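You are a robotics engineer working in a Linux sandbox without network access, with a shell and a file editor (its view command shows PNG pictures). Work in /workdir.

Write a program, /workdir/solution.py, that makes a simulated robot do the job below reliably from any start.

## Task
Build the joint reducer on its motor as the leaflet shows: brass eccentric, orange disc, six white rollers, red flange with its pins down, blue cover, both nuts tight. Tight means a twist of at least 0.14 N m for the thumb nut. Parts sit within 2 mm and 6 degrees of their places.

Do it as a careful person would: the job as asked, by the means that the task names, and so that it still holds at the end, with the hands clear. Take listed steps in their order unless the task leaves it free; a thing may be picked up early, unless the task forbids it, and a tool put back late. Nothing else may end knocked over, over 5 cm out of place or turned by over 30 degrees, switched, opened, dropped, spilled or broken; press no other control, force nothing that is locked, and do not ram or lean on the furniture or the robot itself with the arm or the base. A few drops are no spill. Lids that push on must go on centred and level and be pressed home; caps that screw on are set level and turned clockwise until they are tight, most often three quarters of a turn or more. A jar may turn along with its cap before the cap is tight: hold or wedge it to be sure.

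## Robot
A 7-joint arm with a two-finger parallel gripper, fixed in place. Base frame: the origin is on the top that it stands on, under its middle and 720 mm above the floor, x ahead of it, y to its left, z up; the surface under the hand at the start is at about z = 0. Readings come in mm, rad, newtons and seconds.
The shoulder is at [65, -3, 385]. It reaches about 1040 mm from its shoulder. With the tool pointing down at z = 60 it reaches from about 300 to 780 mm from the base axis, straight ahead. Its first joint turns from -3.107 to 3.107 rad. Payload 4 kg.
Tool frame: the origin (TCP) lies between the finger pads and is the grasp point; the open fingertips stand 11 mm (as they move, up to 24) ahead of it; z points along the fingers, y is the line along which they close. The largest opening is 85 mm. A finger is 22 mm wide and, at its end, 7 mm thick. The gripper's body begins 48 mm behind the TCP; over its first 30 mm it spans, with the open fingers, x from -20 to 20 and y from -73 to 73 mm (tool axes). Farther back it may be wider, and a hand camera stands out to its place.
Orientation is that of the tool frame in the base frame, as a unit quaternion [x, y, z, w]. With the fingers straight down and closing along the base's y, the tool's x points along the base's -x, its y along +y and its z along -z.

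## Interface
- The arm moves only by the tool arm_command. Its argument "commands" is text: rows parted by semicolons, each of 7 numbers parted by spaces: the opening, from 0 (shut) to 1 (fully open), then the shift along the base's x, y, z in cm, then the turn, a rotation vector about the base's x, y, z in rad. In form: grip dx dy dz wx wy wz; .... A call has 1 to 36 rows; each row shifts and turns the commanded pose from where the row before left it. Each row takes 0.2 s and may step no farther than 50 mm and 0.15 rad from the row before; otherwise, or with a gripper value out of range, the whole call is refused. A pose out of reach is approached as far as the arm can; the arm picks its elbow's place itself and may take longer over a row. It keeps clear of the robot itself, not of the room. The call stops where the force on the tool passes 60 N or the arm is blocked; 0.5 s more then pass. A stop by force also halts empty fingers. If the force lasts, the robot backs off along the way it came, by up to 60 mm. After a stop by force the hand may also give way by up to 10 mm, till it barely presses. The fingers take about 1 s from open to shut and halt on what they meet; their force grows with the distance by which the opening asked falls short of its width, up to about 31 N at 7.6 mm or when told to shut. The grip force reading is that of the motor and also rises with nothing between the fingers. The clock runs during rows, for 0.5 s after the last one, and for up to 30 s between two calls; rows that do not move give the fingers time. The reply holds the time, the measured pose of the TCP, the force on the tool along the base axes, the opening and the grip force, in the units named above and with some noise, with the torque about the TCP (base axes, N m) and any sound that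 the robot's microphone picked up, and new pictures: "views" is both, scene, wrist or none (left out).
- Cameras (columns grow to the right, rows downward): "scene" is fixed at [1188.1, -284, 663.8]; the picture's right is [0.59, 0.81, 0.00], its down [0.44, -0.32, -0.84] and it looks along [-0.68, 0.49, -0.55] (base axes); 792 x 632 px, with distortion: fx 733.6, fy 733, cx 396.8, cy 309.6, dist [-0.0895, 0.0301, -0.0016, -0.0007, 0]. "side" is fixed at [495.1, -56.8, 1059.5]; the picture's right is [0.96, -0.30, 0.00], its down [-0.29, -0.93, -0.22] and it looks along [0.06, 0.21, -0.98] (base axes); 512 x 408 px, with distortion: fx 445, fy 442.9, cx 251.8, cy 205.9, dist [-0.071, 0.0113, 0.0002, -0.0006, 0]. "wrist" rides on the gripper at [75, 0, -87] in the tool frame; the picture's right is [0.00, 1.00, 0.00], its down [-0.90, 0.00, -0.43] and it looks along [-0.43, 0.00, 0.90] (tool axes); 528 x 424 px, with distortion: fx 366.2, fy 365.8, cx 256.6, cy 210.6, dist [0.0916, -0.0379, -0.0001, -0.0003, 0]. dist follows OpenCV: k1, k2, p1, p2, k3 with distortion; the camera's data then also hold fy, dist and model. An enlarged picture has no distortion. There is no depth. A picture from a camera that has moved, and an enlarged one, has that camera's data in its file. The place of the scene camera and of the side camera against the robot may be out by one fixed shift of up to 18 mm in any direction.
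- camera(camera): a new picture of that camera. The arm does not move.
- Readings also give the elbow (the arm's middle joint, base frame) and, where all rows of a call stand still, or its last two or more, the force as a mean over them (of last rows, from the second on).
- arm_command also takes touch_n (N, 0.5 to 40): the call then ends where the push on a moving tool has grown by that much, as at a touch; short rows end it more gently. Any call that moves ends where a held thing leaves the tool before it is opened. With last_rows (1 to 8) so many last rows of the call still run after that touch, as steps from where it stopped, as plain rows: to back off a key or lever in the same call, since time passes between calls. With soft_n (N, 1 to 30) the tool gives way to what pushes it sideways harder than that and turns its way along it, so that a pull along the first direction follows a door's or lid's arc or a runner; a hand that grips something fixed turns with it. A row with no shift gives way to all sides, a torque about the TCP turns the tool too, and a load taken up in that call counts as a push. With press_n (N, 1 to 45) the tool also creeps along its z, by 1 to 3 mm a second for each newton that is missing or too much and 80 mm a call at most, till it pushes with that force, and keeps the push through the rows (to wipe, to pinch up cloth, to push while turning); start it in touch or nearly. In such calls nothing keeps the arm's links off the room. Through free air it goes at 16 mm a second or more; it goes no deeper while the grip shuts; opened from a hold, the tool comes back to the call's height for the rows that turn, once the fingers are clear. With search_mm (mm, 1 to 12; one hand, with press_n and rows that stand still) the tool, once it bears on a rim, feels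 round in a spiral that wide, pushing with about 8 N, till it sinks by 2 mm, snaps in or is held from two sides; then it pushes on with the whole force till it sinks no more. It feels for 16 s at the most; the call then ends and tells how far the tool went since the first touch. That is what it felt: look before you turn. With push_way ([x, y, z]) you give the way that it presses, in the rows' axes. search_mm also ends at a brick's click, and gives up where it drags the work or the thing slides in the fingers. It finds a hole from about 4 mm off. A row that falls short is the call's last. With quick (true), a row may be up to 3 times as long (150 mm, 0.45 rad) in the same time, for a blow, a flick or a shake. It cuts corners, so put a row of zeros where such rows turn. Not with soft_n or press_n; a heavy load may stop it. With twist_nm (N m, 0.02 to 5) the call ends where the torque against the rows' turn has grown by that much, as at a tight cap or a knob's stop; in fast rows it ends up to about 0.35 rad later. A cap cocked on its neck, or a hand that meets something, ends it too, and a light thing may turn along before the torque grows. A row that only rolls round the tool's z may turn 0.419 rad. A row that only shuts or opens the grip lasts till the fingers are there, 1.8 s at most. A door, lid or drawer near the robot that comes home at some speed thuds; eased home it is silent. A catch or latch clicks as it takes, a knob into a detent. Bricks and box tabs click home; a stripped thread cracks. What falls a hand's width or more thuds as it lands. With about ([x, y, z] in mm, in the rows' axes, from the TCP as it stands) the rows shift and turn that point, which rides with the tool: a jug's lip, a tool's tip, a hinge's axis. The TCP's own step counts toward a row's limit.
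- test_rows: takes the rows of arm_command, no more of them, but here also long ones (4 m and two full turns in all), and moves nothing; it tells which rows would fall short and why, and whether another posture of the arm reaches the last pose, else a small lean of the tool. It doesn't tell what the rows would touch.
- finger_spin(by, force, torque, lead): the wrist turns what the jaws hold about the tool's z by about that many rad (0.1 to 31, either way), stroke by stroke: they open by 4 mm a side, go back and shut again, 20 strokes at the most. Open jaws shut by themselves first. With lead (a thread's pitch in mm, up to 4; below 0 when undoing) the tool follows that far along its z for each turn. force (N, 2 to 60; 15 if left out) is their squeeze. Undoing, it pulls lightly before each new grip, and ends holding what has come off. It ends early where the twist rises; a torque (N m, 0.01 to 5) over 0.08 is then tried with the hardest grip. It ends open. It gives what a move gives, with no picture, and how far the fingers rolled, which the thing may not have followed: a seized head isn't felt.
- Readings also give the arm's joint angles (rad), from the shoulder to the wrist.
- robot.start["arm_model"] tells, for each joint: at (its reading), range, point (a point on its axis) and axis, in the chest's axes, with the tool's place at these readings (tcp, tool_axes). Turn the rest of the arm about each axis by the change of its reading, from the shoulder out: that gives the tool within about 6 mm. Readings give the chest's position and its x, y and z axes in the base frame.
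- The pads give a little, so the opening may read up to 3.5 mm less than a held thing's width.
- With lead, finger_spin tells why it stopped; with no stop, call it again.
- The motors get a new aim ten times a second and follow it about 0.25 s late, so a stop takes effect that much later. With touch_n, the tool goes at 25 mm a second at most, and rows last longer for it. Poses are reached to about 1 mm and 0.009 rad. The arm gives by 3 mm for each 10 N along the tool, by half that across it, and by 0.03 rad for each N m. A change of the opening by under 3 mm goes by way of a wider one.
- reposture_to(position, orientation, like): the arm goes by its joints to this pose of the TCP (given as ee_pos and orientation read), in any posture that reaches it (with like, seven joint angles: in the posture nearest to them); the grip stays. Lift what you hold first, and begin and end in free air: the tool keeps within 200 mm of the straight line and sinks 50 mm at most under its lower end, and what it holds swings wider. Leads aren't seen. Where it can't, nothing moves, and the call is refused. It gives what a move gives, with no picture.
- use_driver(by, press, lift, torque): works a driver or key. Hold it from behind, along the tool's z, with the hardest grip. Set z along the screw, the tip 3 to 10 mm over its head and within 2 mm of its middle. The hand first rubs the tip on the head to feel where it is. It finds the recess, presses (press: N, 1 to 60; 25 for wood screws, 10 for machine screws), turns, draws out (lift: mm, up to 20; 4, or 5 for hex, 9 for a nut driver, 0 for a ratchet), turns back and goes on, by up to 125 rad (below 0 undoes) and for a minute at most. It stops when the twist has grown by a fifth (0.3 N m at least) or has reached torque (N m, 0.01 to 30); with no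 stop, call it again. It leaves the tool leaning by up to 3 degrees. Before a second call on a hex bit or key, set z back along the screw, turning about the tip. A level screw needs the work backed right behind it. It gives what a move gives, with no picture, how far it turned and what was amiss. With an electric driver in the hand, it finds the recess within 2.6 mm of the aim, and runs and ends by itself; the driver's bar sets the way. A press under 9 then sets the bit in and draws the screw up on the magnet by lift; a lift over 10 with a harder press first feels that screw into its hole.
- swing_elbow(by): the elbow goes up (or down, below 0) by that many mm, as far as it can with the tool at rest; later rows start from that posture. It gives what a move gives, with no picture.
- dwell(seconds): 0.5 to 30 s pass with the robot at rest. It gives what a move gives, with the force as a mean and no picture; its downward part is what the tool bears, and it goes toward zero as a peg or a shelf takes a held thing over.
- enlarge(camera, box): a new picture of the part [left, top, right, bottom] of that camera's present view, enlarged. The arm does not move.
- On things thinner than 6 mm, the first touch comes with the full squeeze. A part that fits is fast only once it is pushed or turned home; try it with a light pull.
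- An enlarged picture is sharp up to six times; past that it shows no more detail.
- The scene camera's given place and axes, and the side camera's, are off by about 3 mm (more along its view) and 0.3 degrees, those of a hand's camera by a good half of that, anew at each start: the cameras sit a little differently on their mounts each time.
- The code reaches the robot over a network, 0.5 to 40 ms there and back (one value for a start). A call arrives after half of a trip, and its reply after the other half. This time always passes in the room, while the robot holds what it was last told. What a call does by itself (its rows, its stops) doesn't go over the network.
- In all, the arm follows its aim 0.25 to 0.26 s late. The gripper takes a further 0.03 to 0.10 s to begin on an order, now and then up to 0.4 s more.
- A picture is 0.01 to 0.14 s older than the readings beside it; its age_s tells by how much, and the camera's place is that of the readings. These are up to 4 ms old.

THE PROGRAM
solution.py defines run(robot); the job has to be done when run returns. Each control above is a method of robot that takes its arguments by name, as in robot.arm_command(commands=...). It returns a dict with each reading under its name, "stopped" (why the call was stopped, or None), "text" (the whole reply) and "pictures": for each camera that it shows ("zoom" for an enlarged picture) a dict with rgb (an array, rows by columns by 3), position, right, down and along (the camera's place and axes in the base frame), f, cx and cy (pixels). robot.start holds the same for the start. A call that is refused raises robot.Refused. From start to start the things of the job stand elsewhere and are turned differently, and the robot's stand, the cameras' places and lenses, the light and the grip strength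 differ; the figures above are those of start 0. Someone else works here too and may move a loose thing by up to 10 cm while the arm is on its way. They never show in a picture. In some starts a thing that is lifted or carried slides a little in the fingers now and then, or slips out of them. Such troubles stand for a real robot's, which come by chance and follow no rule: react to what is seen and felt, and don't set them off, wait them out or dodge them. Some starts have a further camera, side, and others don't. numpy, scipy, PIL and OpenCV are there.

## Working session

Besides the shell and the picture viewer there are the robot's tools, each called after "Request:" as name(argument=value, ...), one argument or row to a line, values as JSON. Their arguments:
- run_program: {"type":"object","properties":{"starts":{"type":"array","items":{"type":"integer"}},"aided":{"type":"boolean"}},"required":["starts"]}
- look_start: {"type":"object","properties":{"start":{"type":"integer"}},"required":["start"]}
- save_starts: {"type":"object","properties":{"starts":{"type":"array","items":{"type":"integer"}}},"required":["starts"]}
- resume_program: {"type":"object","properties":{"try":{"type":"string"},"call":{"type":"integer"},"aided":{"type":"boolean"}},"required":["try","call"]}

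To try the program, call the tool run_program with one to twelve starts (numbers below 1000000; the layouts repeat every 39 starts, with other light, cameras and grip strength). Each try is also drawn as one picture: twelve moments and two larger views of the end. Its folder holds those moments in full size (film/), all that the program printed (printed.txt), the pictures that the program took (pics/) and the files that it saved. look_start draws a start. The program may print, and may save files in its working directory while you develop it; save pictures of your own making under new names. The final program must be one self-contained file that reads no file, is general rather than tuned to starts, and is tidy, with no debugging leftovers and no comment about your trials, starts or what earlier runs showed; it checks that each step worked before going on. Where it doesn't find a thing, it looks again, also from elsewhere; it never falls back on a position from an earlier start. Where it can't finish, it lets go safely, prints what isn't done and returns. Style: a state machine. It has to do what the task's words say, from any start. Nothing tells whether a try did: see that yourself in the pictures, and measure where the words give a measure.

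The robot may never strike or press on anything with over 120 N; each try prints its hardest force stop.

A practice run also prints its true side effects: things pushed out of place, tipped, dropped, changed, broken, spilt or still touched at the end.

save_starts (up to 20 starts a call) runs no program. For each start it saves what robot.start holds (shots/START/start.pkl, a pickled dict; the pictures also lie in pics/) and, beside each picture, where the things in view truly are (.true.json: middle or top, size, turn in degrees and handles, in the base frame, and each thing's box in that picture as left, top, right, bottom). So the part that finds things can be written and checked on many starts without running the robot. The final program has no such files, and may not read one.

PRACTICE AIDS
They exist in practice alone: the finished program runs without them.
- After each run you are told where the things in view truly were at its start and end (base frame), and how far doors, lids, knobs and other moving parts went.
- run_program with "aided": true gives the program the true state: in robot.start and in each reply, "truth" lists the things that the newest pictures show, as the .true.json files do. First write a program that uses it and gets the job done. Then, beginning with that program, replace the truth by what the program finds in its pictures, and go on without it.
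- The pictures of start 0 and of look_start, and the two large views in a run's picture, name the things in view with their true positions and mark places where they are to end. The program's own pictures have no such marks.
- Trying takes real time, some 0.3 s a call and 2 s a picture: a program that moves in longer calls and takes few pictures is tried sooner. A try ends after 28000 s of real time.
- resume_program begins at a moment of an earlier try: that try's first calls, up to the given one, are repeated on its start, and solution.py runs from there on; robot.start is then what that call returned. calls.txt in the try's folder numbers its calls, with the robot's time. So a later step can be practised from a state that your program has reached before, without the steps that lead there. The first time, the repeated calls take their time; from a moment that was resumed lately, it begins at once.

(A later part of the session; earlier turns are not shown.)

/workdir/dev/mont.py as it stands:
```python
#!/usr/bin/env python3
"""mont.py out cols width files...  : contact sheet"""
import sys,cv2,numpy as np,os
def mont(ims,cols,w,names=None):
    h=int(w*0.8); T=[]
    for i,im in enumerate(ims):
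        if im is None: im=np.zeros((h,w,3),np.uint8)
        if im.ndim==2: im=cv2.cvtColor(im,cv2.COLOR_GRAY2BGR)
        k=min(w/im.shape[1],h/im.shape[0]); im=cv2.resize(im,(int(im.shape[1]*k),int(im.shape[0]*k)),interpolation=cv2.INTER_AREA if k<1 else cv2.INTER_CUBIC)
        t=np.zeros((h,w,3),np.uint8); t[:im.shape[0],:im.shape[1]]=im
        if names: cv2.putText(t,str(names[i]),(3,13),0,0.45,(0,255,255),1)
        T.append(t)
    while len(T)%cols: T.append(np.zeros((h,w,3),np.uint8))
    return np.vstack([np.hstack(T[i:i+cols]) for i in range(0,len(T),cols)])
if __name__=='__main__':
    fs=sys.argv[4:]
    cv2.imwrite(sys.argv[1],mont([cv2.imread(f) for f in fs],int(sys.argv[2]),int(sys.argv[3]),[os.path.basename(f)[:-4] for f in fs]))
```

View /workdir/my/a.png

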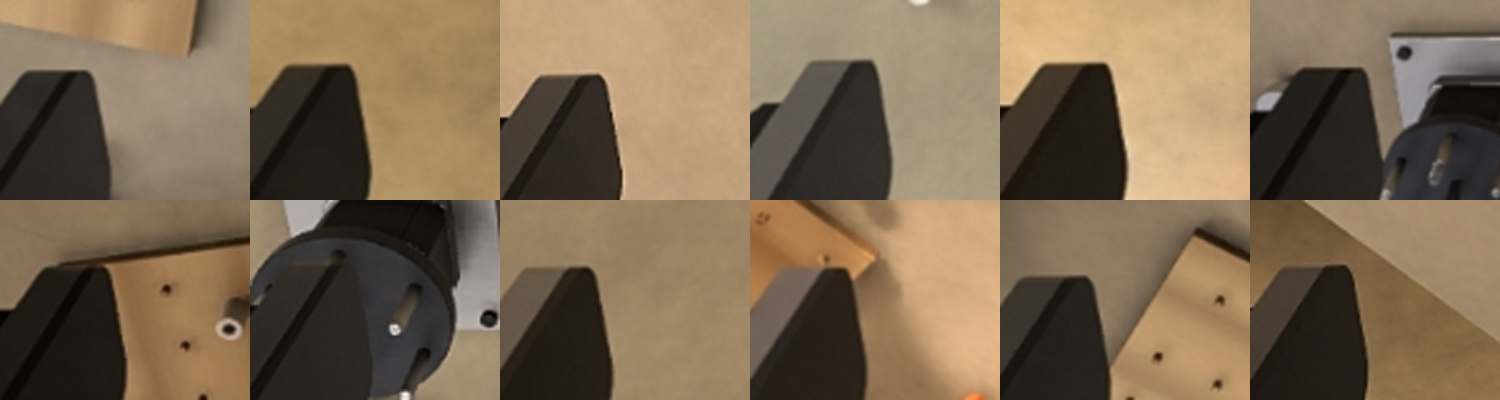

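```bash
cd /workdir; cat > dev/t_motor0.py <<'EOF'
import pickle,numpy as np,cv2,sys,json,glob,time
sys.path.insert(0,'dev'); from mont import mont
def undist(p):
    if 'dist' not in p: return p['rgb']
    K=np.array([[p['f'],0,p['cx']],[0,p['fy'],p['cy']],[0,0,1]]); K2=K.copy();K2[1,1]=p['f']
    return cv2.undistort(p['rgb'],K,np.array(p['dist']),None,K2)
def proj(p,P):
    d=P-p['position']; z=d@p['along']
    return np.stack([p['cx']+p['f']*(d@p['right'])/z,p['cy']+p['f']*(d@p['down'])/z],-1)
def motor_guesses(p):
    g=np.log(cv2.GaussianBlur(undist(p).astype(np.float32).max(2),(0,0),1.5)+8)
    X,Y=np.meshgrid(np.arange(-900,900,5.),np.arange(-900,900,5.))
    def at(dx,dy,z):
        uv=proj(p,np.stack([X+dx,Y+dy,X*0+z],-1)).astype(np.float32)
        return cv2.remap(g,uv[...,0],uv[...,1],cv2.INTER_LINEAR,borderValue=np.nan)
    ang=np.arange(12)*np.pi/6
    dark=np.median([at(r*np.cos(a),r*np.sin(a),72) for a in ang for r in(15,33)],0)
    dark=np.percentile([at(r*np.cos(a),r*np.sin(a),72) for a in ang for r in(15,33)],75,axis=0)
    ring=np.percentile([at(r*np.cos(a),r*np.sin(a),z) for a in ang for r,z in((100,0),(125,0))],30,axis=0)
    s=np.nan_to_num(ring-dark,nan=-9)
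    rr=np.hypot(X-60,Y); s[(rr<230)|(rr>820)]=-9
    out=[]
    for k in range(3):
        i=np.unravel_index(s.argmax(),s.shape); out.append((X[i],Y[i],round(float(s[i]),2))); s[np.hypot(X-X[i],Y-Y[i])<120]=-9
    return out
if __name__=='__main__':
  ims=[]
  for s in range(39):
    d=pickle.load(open(f'shots/{s}/start.pkl','rb'))
    p=d['pictures']['scene']; o=motor_guesses(p); o2=motor_guesses(d['pictures']['side'])
    aim=p['position']-p['along']*p['position'][2]/p['along'][2]
    print(s,[(int(a),int(b),c) for a,b,c in o[:2]],[(int(a),int(b),c) for a,b,c in o2[:2]],'aim',aim[:2].round())
EOF
time python3 dev/t_motor0.py
```

```text
0 [(-455, 50, 1.31), (525, 220, 1.26)] [(525, 215, 0.81), (165, 685, 0.73)] aim [369. 309.]
1 [(515, 200, 1.14), (130, 465, 0.7)] [(520, 210, 1.09), (760, 250, 0.5)] aim [311. 364.]
2 [(815, 40, 1.03), (525, 270, 0.94)] [(525, 265, 1.2), (245, 625, 1.01)] aim [1116.  912.]
3 [(515, 260, 0.95), (150, 505, 0.49)] [(-695, 60, 1.18), (550, 255, 1.14)] aim [573. 242.]
4 [(380, -165, 1.9), (535, -140, 1.81)] [(515, 250, 0.95), (460, -65, 0.58)] aim [-141.  244.]
5 [(675, 205, 1.1), (580, 125, 0.61)] [(675, 200, 0.91), (430, 365, 0.57)] aim [1032.  413.]
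6 [(575, 200, 0.97), (170, 490, 0.74)] [(585, 210, 1.03), (295, 220, 0.98)] aim [230. 488.]
7 [(535, 255, 1.15), (190, 195, 0.83)] [(515, 255, 0.99), (765, 300, 0.49)] aim [278. 312.]
8 [(870, 125, 1.43), (870, 5, 1.34)] [(520, 255, 0.93), (70, 230, 0.79)] aim [743. 381.]
9 [(600, -315, 1.18), (540, -205, 0.99)] [(555, -200, 0.72), (420, -310, 0.72)] aim [364. 429.]
10 [(555, 250, 1.16), (880, 0, 0.86)] [(560, 260, 0.77), (185, 520, 0.54)] aim [1035.  630.]
11 [(145, 215, 1.32), (260, 555, 1.11)] [(265, 555, 0.88), (515, 300, 0.17)] aim [-212.  511.]
12 [(395, -185, 1.35), (565, -155, 1.11)] [(550, 210, 1.05), (735, 70, 0.74)] aim [234. 264.]
13 [(535, 280, 0.92), (150, 530, 0.54)] [(-755, 90, 2.02), (520, 265, 1.1)] aim [488. 243.]
14 [(520, 260, 1.09), (285, 265, 1.08)] [(525, 265, 0.7), (405, 60, 0.55)] aim [557. 320.]
15 [(305, -145, 2.07), (455, -105, 1.98)] [(525, 265, 1.08), (790, 285, 0.65)] aim [ 90. 311.]
16 [(265, -470, 0.96), (565, -50, 0.7)] [(270, -470, 1.03), (-35, -350, 0.61)] aim [615.  38.]
17 [(370, -165, 1.48), (250, -185, 1.31)] [(570, 270, 1.02), (430, -70, 0.54)] aim [135. 351.]
18 [(600, 240, 1.04), (780, 235, 0.58)] [(630, 260, 1.05), (-15, 740, 0.82)] aim [998. 540.]
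19 [(575, 240, 1.22), (255, 125, 1.05)] [(580, 250, 0.7), (505, -155, 0.15)] aim [-33. 749.]
20 [(-405, 495, 1.9), (-485, 585, 1.83)] [(410, -35, 1.07), (-445, 160, 1.04)] aim [140. 598.]
21 [(-725, -5, 2.02), (-605, -10, 1.78)] [(145, 610, 1.09), (475, 210, 1.0)] aim [ 77. 330.]
22 [(670, 180, 0.95), (550, 115, 0.59)] [(685, 210, 1.02), (390, 630, 0.75)] aim [1153.  541.]
23 [(350, -155, 1.74), (470, -155, 1.25)] [(535, 255, 0.72), (355, 465, 0.54)] aim [ 21. 340.]
24 [(480, -200, 1.18), (495, -320, 0.68)] [(70, -290, 1.17), (480, -190, 1.01)] aim [506. 328.]
25 [(285, 70, 0.81), (595, 250, 0.79)] [(575, 255, 0.96), (110, 495, 0.75)] aim [ 50. 782.]
26 [(525, 245, 1.08), (250, 130, 0.89)] [(520, 250, 1.07), (310, 405, 1.02)] aim [129. 418.]
27 [(390, 125, 0.97), (150, 215, 0.92)] [(370, 15, 0.93), (215, -200, 0.45)] aim [ 288. -657.]
28 [(245, 530, 1.1), (415, 660, 0.6)] [(250, 550, 1.29), (15, 450, 0.84)] aim [303. 775.]
29 [(525, -200, 1.19), (40, 515, 0.87)] [(490, -115, 0.91), (615, -90, 0.64)] aim [356. 219.]
30 [(95, 245, 1.27), (250, 515, 1.18)] [(230, 515, 1.15), (-500, 530, 0.75)] aim [-153.  414.]
31 [(530, 240, 1.19), (880, 0, 1.04)] [(565, 265, 0.86), (190, 520, 0.42)] aim [861. 384.]
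32 [(270, -160, 1.48), (400, -160, 1.14)] [(525, 250, 0.99), (815, 245, 0.55)] aim [300. 249.]
33 [(265, 515, 1.05), (75, 230, 1.05)] [(375, 385, 0.64), (240, 515, 0.42)] aim [-130.  420.]
34 [(290, -35, 1.24), (250, 340, 1.12)] [(260, 280, 1.06), (710, 30, 0.91)] aim [303.  -6.]
35 [(700, -495, 1.33), (605, -580, 1.25)] [(560, -185, 0.93), (280, -235, 0.59)] aim [ 915. -191.]
36 [(700, -510, 1.24), (545, -200, 1.22)] [(555, -195, 0.94), (160, -250, 0.61)] aim [ 957. -203.]
37 [(550, 245, 0.97), (650, -10, 0.6)] [(585, 255, 1.09), (755, -40, 0.43)] aim [879. 352.]
38 [(880, 0, 1.15), (540, 190, 1.1)] [(570, 205, 0.86), (5, 225, 0.61)] aim [1050.  435.]
real	0m37.149s
user	0m37.514s
sys	0m4.065s
```

```bash
cd /workdir; python3 - <<'EOF'
s=open('dev/t_motor0.py').read()
i=s.index('def motor_guesses'); j=s.index("if __name__")
s=s[:i]+'''def motor_guesses(p):
    g=np.log(cv2.GaussianBlur(undist(p).astype(np.float32).max(2),(0,0),1.2)+8)
    U,V=np.meshgrid(np.arange(0,g.shape[1],2.),np.arange(0,g.shape[0],2.))
    d=p['along']+((U-p['cx'])/p['f'])[...,None]*p['right']+((V-p['cy'])/p['f'])[...,None]*p['down']
    t=(55-p['position'][2])/np.minimum(d[...,2],-1e-3); P=p['position']+t[...,None]*d
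    k=p['f']/t
    def at(r,a):
        return cv2.remap(g,(U+k*r*np.cos(a)).astype(np.float32),(V+k*r*np.sin(a)).astype(np.float32),cv2.INTER_LINEAR,borderMode=cv2.BORDER_REPLICATE)
    ang=np.arange(20)*np.pi/10
    dark=np.percentile([at(r,a) for a in ang for r in(13,26)],65,axis=0)
    ring=np.percentile([np.maximum(at(58,a),at(75,a)) for a in ang],10,axis=0)
    s=ring-dark
    X,Y=P[...,0],P[...,1]
    rr=np.hypot(X-60,Y); s[(rr<230)|(rr>820)]=-9
    out=[]
    for k in range(3):
        i=np.unravel_index(s.argmax(),s.shape); out.append((X[i],Y[i],round(float(s[i]),2))); s[np.hypot(X-X[i],Y-Y[i])<120]=-9
    return out
'''+s[j:]
open('dev/t_motor0.py','w').write(s)
EOF
time python3 dev/t_motor0.py | cut -d a -f1
```

```text
0 [(545, 203, 1.27), (126, 497, 0.93)] [(258, 620, 0.8), (145, 489, 0.78)] 
1 [(527, 194, 1.12), (76, 492, 0.76)] [(526, 216, 1.12), (500, 661, 0.92)] 
2 [(481, 243, 1.04), (514, -188, 0.56)] [(525, 253, 1.14), (360, 695, 0.87)] 
3 [(536, 277, 1.01), (271, 690, 0.89)] [(543, 249, 1.22), (-627, 53, 0.85)] 
4 [(577, 238, 1.1), (387, -164, 1.03)] [(510, 258, 0.98), (262, 647, 0.75)] 
5 [(649, 189, 1.2), (696, 483, 0.29)] [(685, 214, 0.92), (472, 430, 0.86)] 
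6 [(588, 188, 1.03), (160, 511, 0.97)] [(575, 213, 1.06), (186, 473, 0.8)] 
7 [(537, 254, 1.16), (78, 545, 0.64)] [(522, 268, 1.04), (325, 699, 0.9)] 
8 [(512, 244, 1.11), (567, -177, 0.67)] [(517, 263, 0.98), (422, 50, 0.85)] 
9 [(557, -239, 1.18), (-384, 651, 0.46)] [(468, -396, 0.87), (709, 130, 0.76)] 
10 [(548, 250, 1.07), (638, -177, 0.73)] [(178, 523, 0.91), (342, 702, 0.81)] 
11 [(291, 550, 1.19), (-282, 445, 0.75)] [(259, 566, 0.86), (-174, 488, 0.48)] 
12 [(573, 245, 1.1), (167, -241, 1.06)] [(561, 228, 1.07), (758, 93, 0.72)] 
13 [(526, 273, 0.89), (137, 540, 0.86)] [(535, 261, 1.13), (-486, 272, 0.81)] 
14 [(515, 276, 1.06), (270, 171, 0.98)] [(538, 257, 0.83), (400, 53, 0.68)] 
15 [(580, 257, 1.33), (282, -139, 0.85)] [(530, 280, 1.11), (126, 530, 0.88)] 
16 [(267, -474, 0.98), (596, -7, 0.85)] [(280, -467, 1.05), (537, -75, 0.93)] 
17 [(588, 258, 1.25), (801, 98, 0.76)] [(561, 280, 1.1), (177, 535, 0.9)] 
18 [(611, 241, 1.14), (635, -184, 0.89)] [(633, 274, 1.07), (245, 532, 0.88)] 
19 [(625, 212, 1.31), (147, 523, 0.82)] [(341, 634, 0.82), (199, 507, 0.73)] 
20 [(423, -102, 1.02), (-110, -281, 0.91)] [(417, -44, 0.94), (488, 540, 0.66)] 
21 [(531, 181, 1.25), (814, 320, 0.71)] [(473, 223, 1.04), (269, 680, 0.85)] 
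22 [(630, 189, 1.13), (586, -207, 0.41)] [(673, 192, 1.02), (294, 479, 0.99)] 
23 [(580, 231, 1.26), (201, -188, 0.75)] [(434, 520, 0.94), (475, 677, 0.78)] 
24 [(489, -254, 1.16), (380, 347, 0.75)] [(498, -197, 0.96), (613, 283, 0.86)] 
25 [(162, 546, 0.88), (623, 215, 0.72)] [(579, 263, 1.02), (414, 692, 0.75)] 
26 [(550, 229, 1.22), (141, 507, 0.63)] [(318, 419, 1.05), (501, 260, 1.03)] 
27 [(382, 81, 1.07), (375, -43, 0.53)] [(367, 8, 1.02), (726, -168, 0.89)] 
28 [(248, 534, 1.13), (418, 689, 0.6)] [(259, 538, 1.13), (-220, 667, 0.83)] 
29 [(505, -162, 1.3), (807, -317, 0.57)] [(490, -103, 0.93), (403, 350, 0.88)] 
30 [(274, 526, 1.25), (-237, 427, 0.84)] [(219, 518, 1.14), (-246, 667, 0.83)] 
31 [(545, 246, 1.06), (478, 40, 0.57)] [(573, 287, 0.88), (187, 535, 0.82)] 
32 [(559, 243, 1.05), (-39, -208, 0.55)] [(518, 274, 1.01), (141, 517, 0.72)] 
33 [(247, 517, 1.16), (-298, 409, 0.94)] [(373, 362, 0.77), (-223, 427, 0.69)] 
34 [(241, 328, 1.22), (844, 14, 0.53)] [(276, 278, 1.09), (724, 29, 0.89)] 
35 [(525, -186, 1.13), (245, -483, 0.58)] [(574, -186, 0.93), (470, 282, 0.85)] 
36 [(495, -193, 1.19), (616, -188, 0.48)] [(560, -181, 0.93), (140, -260, 0.8)] 
37 [(558, 238, 1.01), (666, 13, 0.57)] [(587, 273, 0.99), (438, 651, 0.88)] 
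38 [(549, 194, 1.09), (605, -232, 0.65)] [(568, 227, 0.9), (179, 475, 0.87)] 
real	0m15.290s
user	0m15.244s
sys	0m2.560s
```

```bash
cd /workdir; mkdir -p src
cat > src/a_base.py <<'EOF'
"""Builds the joint reducer on its motor: eccentric, disc, six rollers, flange, cover, two thumb nuts.

Lengths are in mm and angles in rad, in the robot's base frame unless said otherwise.
"""
from dataclasses import dataclass, field, replace

import cv2
import numpy as np
from scipy import ndimage, optimize
from scipy.spatial.transform import Rotation

TAU = 2 * np.pi
UP = np.array([0.0, 0.0, 1.0])


class Trouble(Exception):
    """A step did not work out; the state machine decides what to do about it."""


# ---------------------------------------------------------------- geometry

def unit(v):
    v = np.asarray(v, float)
    return v / np.maximum(np.linalg.norm(v, axis=-1, keepdims=True), 1e-9)


def wrap(angle, period=TAU):
    return (angle + period / 2) % period - period / 2


def turn(vector):
    return Rotation.from_rotvec(vector).as_matrix()


def turn_z(angle):
    return turn(UP * angle)


def turn_of(matrix):
    return Rotation.from_matrix(matrix).as_rotvec()


def flat(angle):
    """The level unit vector at this azimuth."""
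    return np.array([np.cos(angle), np.sin(angle), 0.0])


def azimuth(v):
    return np.arctan2(v[1], v[0])


def angle_between(a, b):
    return np.arctan2(np.linalg.norm(np.cross(a, b)), np.dot(a, b))


def swing(a, b):
    """The shortest turn, as a rotation vector, that takes direction a to b."""
    axis = np.cross(a, b)
    if np.linalg.norm(axis) < 1e-9:
        axis = np.cross(a, flat(1.0))
    return unit(axis) * angle_between(a, b)


def apart(a, b):
    """The level distance between two points."""
    return np.hypot(a[0] - b[0], a[1] - b[1])


def at_height(point, z):
    return np.array([point[0], point[1], z], float)


@dataclass(frozen=True)
class Pose:
    p: np.ndarray
    R: np.ndarray = field(default_factory=lambda: np.eye(3))

    def __matmul__(self, other):
        if isinstance(other, Pose):
            return Pose(self.p + self.R @ other.p, self.R @ other.R)
        return self.p + np.asarray(other, float) @ self.R.T

    def inverse(self):
        return Pose(-self.R.T @ self.p, self.R.T)

    def shifted(self, by):
        return Pose(self.p + by, self.R)

    def turned(self, vector):
        return Pose(self.p, turn(vector) @ self.R)

    @property
    def axis(self):
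        return self.R[:, 2]

    @property
    def yaw(self):
        """The turn about the vertical that is left once the z axis is swung to the vertical."""
        vertical = UP if self.axis[2] >= 0 else -UP
        return azimuth(turn(swing(self.axis, vertical)) @ self.R[:, 0])

EOF
cat > src/b_arm.py <<'EOF'

# ---------------------------------------------------------------- arm

UPPER_ARM, FOREARM, HAND_LENGTH = 420.8, 314.4, 309.5
FULL_OPENING = 85.0
CAMERA_SLANT = 0.4447
CAMERA_IN_TOOL = Pose(np.array([75.0, 0.0, -87.0]), turn([0, -CAMERA_SLANT, 0]) @ turn_z(np.pi / 2))


def tool_turn(heading, lean=0.0):
    """Fingers down with the camera's side toward heading; lean swings the fingertips that way too."""
    return turn_z(heading) @ turn([0, -lean, 0]) @ np.diag([1.0, -1.0, -1.0])


class Arm:
    """Moves the tool along checked paths and keeps the latest readings."""

    def __init__(self, robot):
        self.robot = robot
        self.note(robot.start)
        model = robot.start["arm_model"]
        self.shoulder = np.array(robot.start["chest position"]) + at_height(model["point"][0], 0)
        self.opening = FULL_OPENING

    def note(self, reply):
        self.reply = reply
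        self.pose = Pose(np.array(reply["ee_pos"], float), Rotation.from_quat(reply["orientation"]).as_matrix())
        self.force = np.array(reply["force"], float)
        self.width = reply["gripper_width"]
        self.joints = reply["joint angles"]
        return reply

    def bearing(self, point):
        return azimuth(point - self.shoulder)

    def posture(self, pose):
        """With the elbow up: the wrist's distance from the shoulder and the three wrist joints' angles."""
        line = pose.p - HAND_LENGTH * pose.axis - self.shoulder
        reach = np.linalg.norm(line)
        cosine = (FOREARM ** 2 + reach ** 2 - UPPER_ARM ** 2) / (2 * FOREARM * reach)
        normal = flat(azimuth(line) + np.pi / 2)
        forearm = turn(normal * np.arccos(np.clip(cosine, -1, 1))) @ line / reach
        hinge = unit(np.cross(forearm, pose.axis))
        twist = np.arctan2(np.cross(normal, hinge) @ forearm, normal @ hinge)
        roll = np.arctan2(np.cross(hinge, pose.R[:, 1]) @ pose.axis, -hinge @ pose.R[:, 1])
        return reach, twist, angle_between(forearm, pose.axis), roll

    def ease(self, pose):
        """How far a pose is from the arm's limits: 1 or more is comfortable, below 0 is out of reach."""
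        reach, twist, bend, roll = self.posture(pose)
        wrist = pose.p - HAND_LENGTH * pose.axis
        return min((728 - reach) / 25, (reach - 255) / 40, (apart(wrist, self.shoulder) - 130) / 60,
                   (2.2 - abs(twist)) / 0.5, (1.97 - bend) / 0.2, (bend - 0.25) / 0.3, (2.85 - abs(roll)) / 0.5)

    def path(self, start, goal, step):
        """Poses from start to goal, with the tool rolling the way that its last joint allows."""
        leans = [swing(-UP, pose.axis) for pose in (start, goal)]
        first, last = (azimuth(turn(-lean) @ pose.R[:, 0]) for lean, pose in zip(leans, (start, goal)))
        expected = self.posture(goal)[3] - self.posture(start)[3] + wrap(self.bearing(goal.p) - self.bearing(start.p))
        roll = expected + wrap(last - first - expected)
        angle = abs(roll) + np.linalg.norm(leans[1] - leans[0])
        count = int(max(1, np.ceil(np.linalg.norm(goal.p - start.p) / step), np.ceil(angle / 0.14)))
        return [Pose(start.p + t * (goal.p - start.p),
                     turn(leans[0] + t * (leans[1] - leans[0])) @ tool_turn(first + t * roll))
                for t in np.arange(1, count + 1) / count]

    def send(self, rows, **options):
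        """Runs rows of (shift, turn) with the present opening."""
        grip = self.opening / FULL_OPENING
        text = "; ".join(" ".join(f"{x:.5f}" for x in (grip, *np.divide(shift, 10), *spin)) for shift, spin in rows)
        return self.note(self.robot.arm_command(commands=text, **options))

    def follow(self, goals, step=45.0, **options):
        """Goes through the goal poses; returns why it was stopped, or None."""
        poses = [self.pose]
        for goal in goals:
            poses += self.path(poses[-1], goal, step)
        rows = [(b.p - a.p, turn_of(b.R @ a.R.T)) for a, b in zip(poses, poses[1:])]
        for i in range(0, len(rows), 36):
            stopped = self.send(rows[i:i + 36], **options)["stopped"]
            if stopped:
                return stopped
        return None

    def grip(self, opening):
        self.opening = float(np.clip(opening, 0, FULL_OPENING))
        self.send([(np.zeros(3), np.zeros(3))])
        return self.width

EOF
cat > dev/build.py <<'EOF'
import sys,glob
tail=sys.argv[1:] 
s=''.join(open(f).read() for f in sorted(glob.glob('/workdir/src/*.py')))
for t in tail: s+='\n\n'+open(t).read()
open('/workdir/solution.py','w').write(s)
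EOF
cat > dev/collect.py <<'EOF'
import json
np.set_printoptions(precision=2,suppress=True,linewidth=200)
def undist(p):
    if 'dist' not in p: return p['rgb']
    K=np.array([[p['f'],0,p['cx']],[0,p['fy'],p['cy']],[0,0,1]]); K2=K.copy();K2[1,1]=p['f']
    return cv2.undistort(p['rgb'],K,np.array(p['dist']),None,K2)
def motor_guesses(p,zz=62,rs=(58,75)):
    g=np.log(cv2.GaussianBlur(undist(p).astype(np.float32).max(2),(0,0),1.2)+8)
    U,V=np.meshgrid(np.arange(0,g.shape[1],2.),np.arange(0,g.shape[0],2.))
    d=p['along']+((U-p['cx'])/p['f'])[...,None]*p['right']+((V-p['cy'])/p['f'])[...,None]*p['down']
    t=(zz-p['position'][2])/np.minimum(d[...,2],-1e-3); P=p['position']+t[...,None]*d
    k=p['f']/t
    def at(r,a):
        return cv2.remap(g,(U+k*r*np.cos(a)).astype(np.float32),(V+k*r*np.sin(a)).astype(np.float32),cv2.INTER_LINEAR,borderMode=cv2.BORDER_REPLICATE)
    ang=np.arange(20)*np.pi/10
    dark=np.percentile([at(r,a) for a in ang for r in(13,26)],65,axis=0)
    ring=np.percentile([np.maximum(at(rs[0],a),at(rs[1],a)) for a in ang],10,axis=0)
    s=ring-dark
    X,Y=P[...,0],P[...,1]
    rr=np.hypot(X-60,Y); s[(rr<230)|(rr>820)]=-9
    out=[]
    for k in range(3):
        i=np.unravel_index(s.argmax(),s.shape); out.append(np.array([X[i],Y[i],s[i]])); s[np.hypot(X-X[i],Y-Y[i])<120]=-9
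    return out
def run(robot):
    arm=Arm(robot); log=[]; truth={}
    def save(name,r,key):
        p=r['pictures'][key]; cv2.imwrite(name+'.png',p['rgb'][:,:,::-1])
        json.dump({**{k:np.array(v).tolist() for k,v in p.items() if k!='rgb'},'p':arm.pose.p.tolist(),'R':arm.pose.R.tolist(),'truth':r.get('truth')},open(name+'.json','w'))
        for t in r.get('truth') or []:
            truth[(t['name'],tuple(t['centre']))]=t
        return p
    def zoom(name,P,half):
        d=(arm.pose@CAMERA_IN_TOOL).inverse()@P; u=256.6+366.2*d[0]/d[2]; v=210.6+366.2*d[1]/d[2]; h=max(35,half*366/d[2])
        save(name,robot.enlarge(camera='wrist',box=[int(max(0,u-h*1.245)),int(max(0,v-h)),int(min(528,u+h*1.245)),int(min(424,v+h))]),'zoom')
    def go(poses):
        st=arm.follow(poses); e=arm.pose.p-poses[-1].p
        po=arm.posture(arm.pose)
        print('go',poses[-1].p,'err',e,np.degrees(turn_of(arm.pose.R@poses[-1].R.T)),st,'q',arm.joints,'pred',np.array(po))
    def cam_pose(C,P,heading):
        a=unit(P-C); R=turn(swing(-UP,a))@tool_turn(heading,CAMERA_SLANT)
        return Pose(C-R@CAMERA_IN_TOOL.p,R)
    def view(P,dist,off0=0.,hs=(0,.5,-.5)):
        best=None
        for dh in hs:
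            for off in np.arange(-0.9,0.9,0.05):
                h=arm.bearing(P)+dh; R=tool_turn(h,CAMERA_SLANT+off)
                q=Pose(P-dist*(R@CAMERA_IN_TOOL.axis)-R@CAMERA_IN_TOOL.p,R)
                c=abs(off-off0)+0.1*abs(dh)-0.3*min(arm.ease(q),1)
                if arm.ease(q)>0 and (best is None or c<best[0]): best=(c,q)
        return best[1] if best else None
    def travel(q):
        z=max(170,q.p[2]); go([Pose(at_height(arm.pose.p,max(z,arm.pose.p[2])),arm.pose.R),Pose(at_height(q.p,z),q.R),q])
    gs=motor_guesses(robot.start['pictures']['scene']); g=gs[0]
    if g[2]<0.95 and gs[1][2]>0.7 and g[0]<200: g=gs[1]
    M=at_height(g,0)
    go([Pose(at_height(arm.pose.p,max(350,arm.pose.p[2])),arm.pose.R),view(M,440)])
    p=save('s0',robot.camera(camera='wrist'),'wrist')
    gs=motor_guesses(p,76,(52,62)); g=min(gs,key=lambda g:apart(g,M)-100*g[2]); M=at_height(g,0); print('motor',gs)
    b=arm.bearing(M)
    for k in range(6):
        d=flat(b+k*TAU/6); P=M+270*d
        for r in range(140,-200,-20):
            q=cam_pose(M+r*d+UP*430,P,b)
            if arm.ease(q)>0.3: break
        go([q]); save(f's{k+1}',robot.camera(camera='wrist'),'wrist')
    T=at_height(M,90)
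    for k,(dh,off) in enumerate([(0,0.05),(1.9,-0.42),(0,-0.42),(-1.9,-0.42)]):
        R=tool_turn(b+dh,CAMERA_SLANT+off); q=Pose(T-205*(R@CAMERA_IN_TOOL.axis)-R@CAMERA_IN_TOOL.p,R)
        go([q]); zoom(f'm{k}',T,50)
        if k==0: zoom('m0s',T+UP*5,18)
    n=0
    for t in sorted(truth.values(),key=lambda t:t['centre'][0]):
        nm=t['name'].split()[-1]
        if nm not in('eccentric','disc','flange','cover','roller','nut','relay'): continue
        P=np.array(t['centre']); n+=1
        if nm=='relay' or (nm=='roller' and not t['tilt'] and P[2]<12 and n%2): continue
        q=view(P,230)
        if q is None or apart(q.p,arm.shoulder)<230: print('no view',nm,P); continue
        travel(q); zoom(f'p{n:02d}_{nm}_a',P,55 if nm=='cover' else 42)
        if nm in('flange','eccentric') or t['tilt']:
            q=view(P,230 if nm=='flange' else 200,0.85 if nm=='flange' else -0.44,hs=(0,))
            if q is not None: travel(q); zoom(f'p{n:02d}_{nm}_b',P,32)
    json.dump(list(truth.values()),open('truth.json','w'))
EOF
python3 dev/build.py dev/collect.py; python3 - <<'EOF'
exec(open('/workdir/solution.py').read())
print(CAMERA_IN_TOOL.R.T)
import pickle
class R: pass
for s in (0,9,16,30):
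    r=R(); r.start=pickle.load(open(f'/workdir/shots/{s}/start.pkl','rb')); a=Arm(r); print(a.joints,np.array(a.posture(a.pose)))
print(np.array(a.posture(Pose(np.array([599.4, -50.4, 200.7]),Rotation.from_quat([0.879, 0.477, 0.0, -0.001]).as_matrix()))))
EOF
```

```text
[[ 0.    1.    0.  ]
 [-0.9   0.   -0.43]
 [-0.43  0.    0.9 ]]
[1.073, 0.476, -0.159, 1.59, 0.082, 1.082, 1.888] [519.66  -0.     1.08   1.96]
[-0.257, 0.466, 0.435, 1.433, -0.199, 1.286, -2.436] [561.85  -0.     1.27  -2.61]
[-1.806, 0.393, 0.066, 1.613, -0.028, 1.136, -1.264] [515.06  -0.     1.14  -1.29]
[1.677, 0.49, -0.456, 1.442, 0.22, 1.26, 0.99] [553.95  -0.     1.24   1.18]
[556.4    0.     0.95   1.09]
```

Request:
run_program(
  starts=[0,5,9],
  aided=true,
)

```text
start 0: the program ran to its end; ended at 55 s after 45 calls; force stops 0; side effects: none; picture: runs/007_start0/film.png
truly, at the start (base frame, mm): brass eccentric middle [751.0, 115.0, 6.0], turned -28.0 degrees; lobed disc middle [683.0, 250.0, 22.0], turned 22.0 degrees; ring roller middle [462.0, 140.0, 10.0], turned 73.0 degrees; ring roller middle [266.0, 295.0, 7.0], turned -101.0 degrees; ring roller middle [685.0, 379.0, 10.0], turned 113.0 degrees; ring roller middle [355.0, 83.0, 10.0], turned 11.0 degrees; ring roller middle [428.0, 114.0, 10.0], turned -74.0 degrees; ring roller middle [542.0, 113.0, 10.0], turned -31.0 degrees; output flange middle [555.0, 312.0, 20.0], turned 3.0 degrees; reducer cover middle [858.0, 306.0, 9.0], turned 78.0 degrees; thumb nut middle [478.0, 56.0, 13.0], turned -5.0 degrees; thumb nut middle [633.0, 361.0, 13.0], turned 2.0 degrees; reducer leaflet middle [435.0, 493.0, 133.0], turned 0.0 degrees; mainboard leaflet middle [-5.0, 529.0, 133.0], turned 0.0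 degrees; plug-in relay middle [145.0, 260.0, 17.0], turned 6.0 degrees; peg holder middle [341.0, 255.0, 8.0], turned -14.0 degrees
truly, at the end (base frame, mm): brass eccentric middle [751.0, 115.0, 6.0], turned -28.0 degrees; lobed disc middle [683.0, 250.0, 22.0], turned 22.0 degrees; ring roller middle [462.0, 140.0, 10.0], turned 73.0 degrees; ring roller middle [266.0, 295.0, 7.0], turned -101.0 degrees; ring roller middle [685.0, 379.0, 10.0], turned 113.0 degrees; ring roller middle [355.0, 83.0, 10.0], turned 11.0 degrees; ring roller middle [428.0, 114.0, 10.0], turned -74.0 degrees; ring roller middle [542.0, 113.0, 10.0], turned -31.0 degrees; output flange middle [555.0, 312.0, 20.0], turned 3.0 degrees; reducer cover middle [858.0, 306.0, 9.0], turned 78.0 degrees; thumb nut middle [478.0, 56.0, 13.0], turned -5.0 degrees; thumb nut middle [633.0, 361.0, 13.0], turned 2.0 degrees; disc holder middle [689.0, 219.0, 11.0], turned 7.0 degrees; reducer leaflet middle [435.0, 493.0, 133.0], turned 0.0 degrees
2.122, 1.669, 0.435, -1.496] pred [369.75  -1.66   0.42  -1.5 ]
go [490.8  210.55 182.57] err [-0.9  -3.05  1.63] [ 0.08 -0.14 -0.31] None q [0.147, 0.574, -0.403, 2.218, 2.1, 0.241, -2.044] pred [337.28   3.14   0.12   3.14]
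go [514.6  233.53 188.36] err [1.9  2.37 0.44] [-0.3   0.07  0.31] None q [0.724, 0.745, 0.431, 1.566, 2.758, -0.929, -0.939] pred [529.61   0.02   0.88   1.91]
go [531.87 230.63 188.36] err [-1.67  0.87 -1.16] [ 0.16 -0.08 -0.05] None q [0.974, 0.88, 0.923, 1.583, 2.351, -1.058, -2.522] pred [527.65   0.     0.83  -0.  ]
go [523.55 215.23 188.36] err [ 3.35  7.77 -0.76] [ 0.52  0.67 58.42] None q [1.107, 1.51, 1.89, 1.587, 1.642, -1.878, -3.065] pred [528.17  -0.01   0.86  -0.89]
go [283.49 320.07 126.12] err [-1.49  1.33 -0.52] [-0.05  0.3   0.08] None q [1.773, 1.428, 1.646, 2.012, 1.787, -1.6, -1.932] pred [411.91   0.01   0.54   0.01]
go [277.91 312.07  98.87] err [ 2.19 -2.17  1.63] [-0.03 -0.1   0.04] None q [1.758, 1.473, 1.6, 2.007, 1.77, -1.59, -1.93] pred [413.17  -0.     0.53   0.  ]
go [451.48 121.28 130.5 ] err [-0.58  3.12 -1.9 ] [ 0.19 -0.16 -0.1 ] None q [1.115, 1.401, 1.632, 2.004, 1.751, -1.559, -1.948] pred [414.12   0.     0.5   -0.  ]
go [455.33  64.7  133.56] err [-0.63 -2.5   0.94] [-0.14  0.11  0.04] None q [1.223, 1.539, 1.761, 2.361, 1.454, -1.4, -2.349] pred [305.09  -1.95   0.28  -2.65]
go [555.13 312.08 142.98] err [ 2.07  1.02 -2.58] [-0.02  0.04  0.08] None q [1.227, 1.452, 1.642, 1.574, 1.536, -1.524, -2.224] pred [531.21   0.     0.57   0.  ]
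go [555.13 312.08 142.98] err [-2.33 -3.98  3.92] [ 0.15 -0.03 -0.13] None q [1.234, 1.44, 1.651, 1.599, 1.546, -1.531, -2.208] pred [524.85   0.     0.57   0.01]
go [621.18 339.79 133.56] err [-1.08  3.61  0.14] [ 0.16 -0.17  0.14] None q [1.066, 1.447, 1.541, 1.47, 1.302, -1.513, -1.662] pred [556.39   0.48   0.5    1.02]
go [667.56 231.26 142.56] err [ 0.94 -1.46 -1.26] [-0.35  0.28 -0.01] None q [0.883, 1.433, 1.552, 1.482, 1.325, -1.531, -1.655] pred [553.79   0.46   0.52   1.  ]
go [731.89 100.01 126.56] err [ 0.61 -0.71  1.44] [ 0.48 -0.29 -0.05] None q [0.627, 1.459, 1.529, 1.374, 1.29, -1.494, -1.716] pred [578.4    0.46   0.55   0.99]
go [757.75 116.13  99.95] err [ 1.55 -0.03 -3.05] [-0.12  0.37 -0.17] None q [0.471, 1.517, 1.564, 0.682, 1.597, -1.571, -2.768] pred [697.36  -0.     1.19  -0.  ]
go [829.73 295.15 128.2 ] err [0.77 0.25 1.4 ] [-0.27 -0.21  0.22] None q [0.691, 1.517, 1.578, 0.723, 1.426, -1.204, -2.71] pred [691.92  -0.01   0.76   0.  ]

start 5: the program ran to its end; ended at 61 s after 47 calls; force stops 0; side effects: none; picture: runs/007_start5/film.png
truly, at the start (base frame, mm): brass eccentric middle [508.0, 299.0, 9.0], turned 0.0 degrees; lobed disc middle [855.0, 306.0, 22.0], turned -22.0 degrees; ring roller middle [519.0, 340.0, 10.0], turned -3.0 degrees; ring roller middle [553.0, 216.0, 19.0], turned -95.0 degrees; ring roller middle [560.0, 325.0, 10.0], turned -101.0 degrees; ring roller middle [416.0, 125.0, 10.0], turned -30.0 degrees; ring roller middle [757.0, 142.0, 10.0], turned -142.0 degrees; ring roller middle [594.0, 241.0, 7.0], turned 88.0 degrees; output flange middle [983.0, 155.0, 20.0], turned 81.0 degrees; reducer cover middle [654.0, 350.0, 9.0], turned 60.0 degrees; thumb nut middle [412.0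, 293.0, 13.0], turned -114.0 degrees; thumb nut middle [521.0, 84.0, 13.0], turned 66.0 degrees; peg holder middle [522.0, 218.0, 8.0], turned 0.0 degrees; power connector middle [345.0, 190.0, 11.0], turned -5.0 degrees; plug-in relay middle [295.0, 260.0, 17.0], turned 6.0 degrees; motor connector middle [290.0, 175.0, 11.0], turned 3.0 degrees
truly, at the end (base frame, mm): brass eccentric middle [508.0, 299.0, 9.0], turned 0.0 degrees; lobed disc middle [855.0, 306.0, 22.0], turned -22.0 degrees; ring roller middle [519.0, 340.0, 10.0], turned -3.0 degrees; ring roller middle [553.0, 216.0, 19.0], turned -95.0 degrees; ring roller middle [560.0, 325.0, 10.0], turned -101.0 degrees; ring roller middle [416.0, 125.0, 10.0], turned -30.0 degrees; ring roller middle [757.0, 142.0, 10.0], turned -142.0 degrees; ring roller middle [594.0, 241.0, 7.0], turned 88.0 degrees; output flange middle [983.0, 155.0, 20.0], turned 81.0 degrees; reducer cover middle [654.0, 350.0, 9.0], turned 60.0 degrees; thumb nut middle [412.0, 293.0, 13.0], turned -114.0 degrees; thumb nut middle [521.0, 84.0, 13.0], turned 66.0 degrees; disc holder middle [838.0, 280.0, 11.0], turned -37.0 degrees; peg holder middle [522.0, 218.0, 8.0], turned 0.0 degrees
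 -0.154, 0.18, 0.148] pred [480.08   0.     0.18   0.01]
go [677.37 215.64 188.36] err [-0.27  0.56 -0.46] [-0.05  0.27  0.07] None q [0.183, 1.066, -0.398, 0.866, 0.337, 1.272, 1.73] pred [667.49   0.03   1.25   1.9 ]
go [694.09 210.46 188.36] err [-1.09  1.54 -0.06] [-0.37  0.19 -0.28] None q [0.323, 1.042, 0.002, 0.848, 0.003, 1.232, -0.009] pred [671.3   -0.01   1.23  -0.01]
go [683.78 196.31 188.36] err [-0.48 -0.71 -0.46] [ 0.04 -0.09 -0.13] None q [0.461, 1.037, 0.394, 0.904, -0.328, 1.257, -1.728] pred [664.93  -0.02   1.23  -1.91]
go [382.29 287.17 132.2 ] err [-0.49  0.03  1.6 ] [-0.09 -0.2   0.29] None q [1.321, 0.7, 0.527, 2.286, 0.22, -0.112, -0.983] pred [324.52  -1.94   0.32  -2.65]
go [513.24 302.49 131.82] err [ 0.26  0.61 -1.82] [-0.32 -0.07 -0.16] None q [0.461, 0.813, -0.209, 1.646, 0.295, 0.569, -0.248] pred [504.24  -0.01   0.55  -0.02]
go [517.6  305.4  102.49] err [-1.4  -1.6   1.01] [ 0.21 -0.   -0.09] None q [0.44, 0.937, -0.255, 1.464, 0.286, 0.78, -0.213] pred [549.95   0.     0.76   0.  ]
go [492.26  93.53 132.2 ] err [ 2.64  0.87 -0.2 ] [ 0.22 -0.07  0.1 ] None q [0.777, 0.709, 0.506, 2.244, 0.298, -0.089, -1.054] pred [337.59  -1.88   0.3   -2.58]
go [558.77 218.53 141.82] err [-1.27 -0.73  0.48] [-0.35  0.01  0.28] None q [0.239, 0.798, -0.279, 1.648, 0.365, 0.602, -0.295] pred [503.5   -0.01   0.57  -0.  ]
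go [557.15 319.72 132.84] err [-0.75  0.58  0.66] [-0.04 -0.04 -0.11] None q [0.211, 0.915, -0.506, 1.543, 0.483, 0.588, 0.195] pred [528.58   0.25   0.55   0.77]
go [594.14 241.06 129.98] err [ 0.46  0.24 -1.68] [ 0.49 -0.24 -0.22] None q [0.258, 0.866, -0.272, 1.557, 0.38, 0.564, -0.3] pred [526.64   0.01   0.53   0.01]
go [604.51 245.74 100.49] err [-1.61 -0.34  0.81] [0.03 0.17 0.32] None q [0.323, 1.021, -0.201, 1.246, 0.216, 0.906, -0.136] pred [598.92   0.     0.89   0.01]
go [629.73 349.22 129.56] err [ 4.27  0.38 -0.16] [-0.02 -0.01  0.02] None q [0.712, 0.949, 0.122, 1.375, 0.262, 0.511, -0.833] pred [572.44  -0.45   0.54  -0.97]
go [826.74 295.13 141.2 ] err [-1.64 -0.03  3.1 ] [-0.22 -0.06 -0.18] None q [0.314, 1.215, -0.187, 0.723, 0.244, 0.773, -0.112] pred [688.26  -0.01   0.77  -0.01]
go [930.38 146.17 130.81] err [-1.78 -0.77 -3.91] [ 0.35  0.13 -0.1 ] None q [0.12, 1.309, -0.152, 0.665, 0.218, 0.534, -0.099] pred [695.27   0.01   0.53   0.01]
go [930.38 146.17 130.81] err [-0.78  1.13 -3.21] [-0.12  0.09 -0.13] None q [0.129, 1.312, -0.141, 0.653, 0.215, 0.543, -0.101] pred [696.73  -0.01   0.54  -0.01]

start 9: the program ran to its end; ended at 71 s after 50 calls; force stops 0; side effects: none; picture: runs/007_start9/film.png
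truly, at the start (base frame, mm): brass eccentric middle [550.0, -49.0, 6.0], turned 103.0 degrees; lobed disc middle [672.0, -256.0, 22.0], turned -29.0 degrees; ring roller middle [376.0, -256.0, 10.0], turned 148.0 degrees; ring roller middle [572.0, -17.0, 10.0], turned 109.0 degrees; ring roller middle [647.0, -392.0, 10.0], turned 62.0 degrees; ring roller middle [507.0, 58.0, 10.0], turned -119.0 degrees; ring roller middle [425.0, 42.0, 10.0], turned 82.0 degrees; ring roller middle [445.0, -220.0, 10.0], turned 153.0 degrees; output flange middle [572.0, -487.0, 20.0], turned -113.0 degrees; reducer cover middle [881.0, -354.0, 9.0], turned 162.0 degrees; thumb nut middle [450.0, -157.0, 17.0], turned 71.0 degrees; thumb nut middle [619.0, -120.0, 13.0], turned 38.0 degrees; disc holder middle [652.0, -280.0, 11.0], turned -44.0 degrees; peg holder middle [442.0, -67.0, 8.0], turned -45.0 degrees
truly, at the end (base frame, mm): brass eccentric middle [550.0, -49.0, 6.0], turned 103.0 degrees; lobed disc middle [672.0, -256.0, 22.0], turned -29.0 degrees; ring roller middle [376.0, -256.0, 10.0], turned 148.0 degrees; ring roller middle [572.0, -17.0, 10.0], turned 109.0 degrees; ring roller middle [647.0, -392.0, 10.0], turned 62.0 degrees; ring roller middle [507.0, 58.0, 10.0], turned -119.0 degrees; ring roller middle [425.0, 42.0, 10.0], turned 82.0 degrees; ring roller middle [445.0, -220.0, 10.0], turned 153.0 degrees; output flange middle [572.0, -487.0, 20.0], turned -113.0 degrees; reducer cover middle [881.0, -354.0, 9.0], turned 162.0 degrees; thumb nut middle [450.0, -157.0, 17.0], turned 71.0 degrees; thumb nut middle [619.0, -120.0, 13.0], turned 38.0 degrees; disc holder middle [652.0, -280.0, 11.0], turned -44.0 degrees; reducer leaflet middle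 [768.0, -13.0, 133.0], turned -47.0 degrees
  1.92]
go [ 579.32 -196.07  188.36] err [0.98 0.77 0.64] [ 0.01 -0.1  -0.17] None q [0.12, 0.93, 0.92, 1.452, 2.351, -1.124, -2.571] pred [559.3    0.     0.91  -0.  ]
go [ 562.4  -200.56  188.36] err [10.6   2.16  1.44] [ 0.78  0.14 63.63] None q [0.257, 1.452, 1.806, 1.456, 1.669, -1.805, -3.067] pred [560.11  -0.01   0.93  -0.8 ]
go [ 366.77 -233.54  130.56] err [ 1.13  1.84 -0.06] [-0.14 -0.16  0.31] None q [0.426, 1.607, 1.813, 2.41, 1.438, -1.485, -2.337] pred [289.74  -2.11   0.31  -2.84]
go [ 414.73 -219.41  129.2 ] err [-15.23  -6.19  40.4 ] [  44.9    -4.54 -113.85] None q [0.124, 1.639, 2.023, 2.349, 1.456, -2.051, 3.061] pred [308.18   1.77   0.14   0.26]
go [ 425.88 -159.84  137.56] err [-24.48 -65.06  32.24] [  42.76   -3.01 -122.19] None q [0.131, 1.639, 2.025, 2.339, 1.457, -2.047, 3.056] pred [311.56   1.66   0.13   0.15]
go [ 460.7  -161.31  110.49] err [-57.5  -63.09  59.11] [  12.46  -20.53 -100.01] None q [0.141, 1.642, 2.028, 2.337, 1.454, -2.042, 3.061] pred [312.33   1.67   0.12   0.17]
go [478.78  68.98 129.2 ] err [ 2.42 -1.18 -0.9 ] [-0.02  0.1  -0.  ] None q [1.239, 1.496, 1.658, 2.313, 1.389, -1.25, -2.389] pred [320.27  -2.01   0.33  -2.72]
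go [525.01 -31.91 125.2 ] err [ 1.79  2.01 -0.5 ] [0.01 0.08 0.13] None q [0.97, 1.497, 1.628, 2.182, 1.398, -1.218, -2.478] pred [360.45  -1.76   0.29  -2.44]
go [561.48 -50.15  99.49] err [-4.68 -2.15 -0.09] [-0.12  0.16 -0.01] None q [0.592, 1.4, 1.477, 1.686, 1.738, -1.463, -2.164] pred [502.57  -0.     0.64   0.  ]
go [540.83   1.41 127.54] err [3.07 2.59 1.06] [-0.01 -0.21  0.08] None q [1.058, 1.51, 1.621, 2.169, 1.36, -1.168, -2.503] pred [365.14  -1.84   0.34  -2.54]
go [ 542.74 -479.2   139.2 ] err [-3.74 -0.8   1.5 ] [ 0.14  0.05 -0.25] None q [-0.302, 1.424, 1.504, 1.421, 1.285, -1.482, -1.662] pred [568.46   0.55   0.52   1.08]
go [ 558.79 -474.44  141.62] err [ 2.01  0.24 -1.32] [-0.17  0.12  0.3 ] None q [-0.183, 1.45, 1.571, 1.337, 1.447, -1.349, -2.351] pred [586.89  -0.01   0.54  -0.  ]
go [ 619.15 -120.03  135.98] err [0.15 0.83 0.52] [ 0.04 -0.04 -0.09] None q [0.48, 1.426, 1.604, 1.641, 1.557, -1.482, -2.185] pred [514.81   0.     0.53  -0.  ]
go [ 653.87 -257.89  143.62] err [-1.97 -1.51 -1.62] [ 0.14  0.04 -0.1 ] None q [0.112, 1.401, 1.52, 1.457, 1.4, -1.499, -1.682] pred [560.3    0.37   0.57   0.9 ]
go [ 842.41 -337.36  124.58] err [ 0.89  2.06 -0.48] [-0.08  0.06  0.05] None q [-0.082, 1.52, 1.489, 0.726, 1.435, -1.058, -2.679] pred [691.83  -0.     0.63  -0.01]
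```

```bash
cd /workdir; ls runs
```

```text
003_start1
004_start1
005_start1
006_start1
007_start0
007_start5
007_start9
```

```bash
cd /workdir; python3 dev/mont.py my/a.png 4 480 runs/007_start0/s?.png runs/007_start0/m0.png runs/007_start5/s?.png runs/007_start5/m0s.png;  python3 dev/mont.py my/b.png 6 320 runs/007_start5/p*_?.png runs/007_start0/p*_?.png
```

```text
(no output)
```

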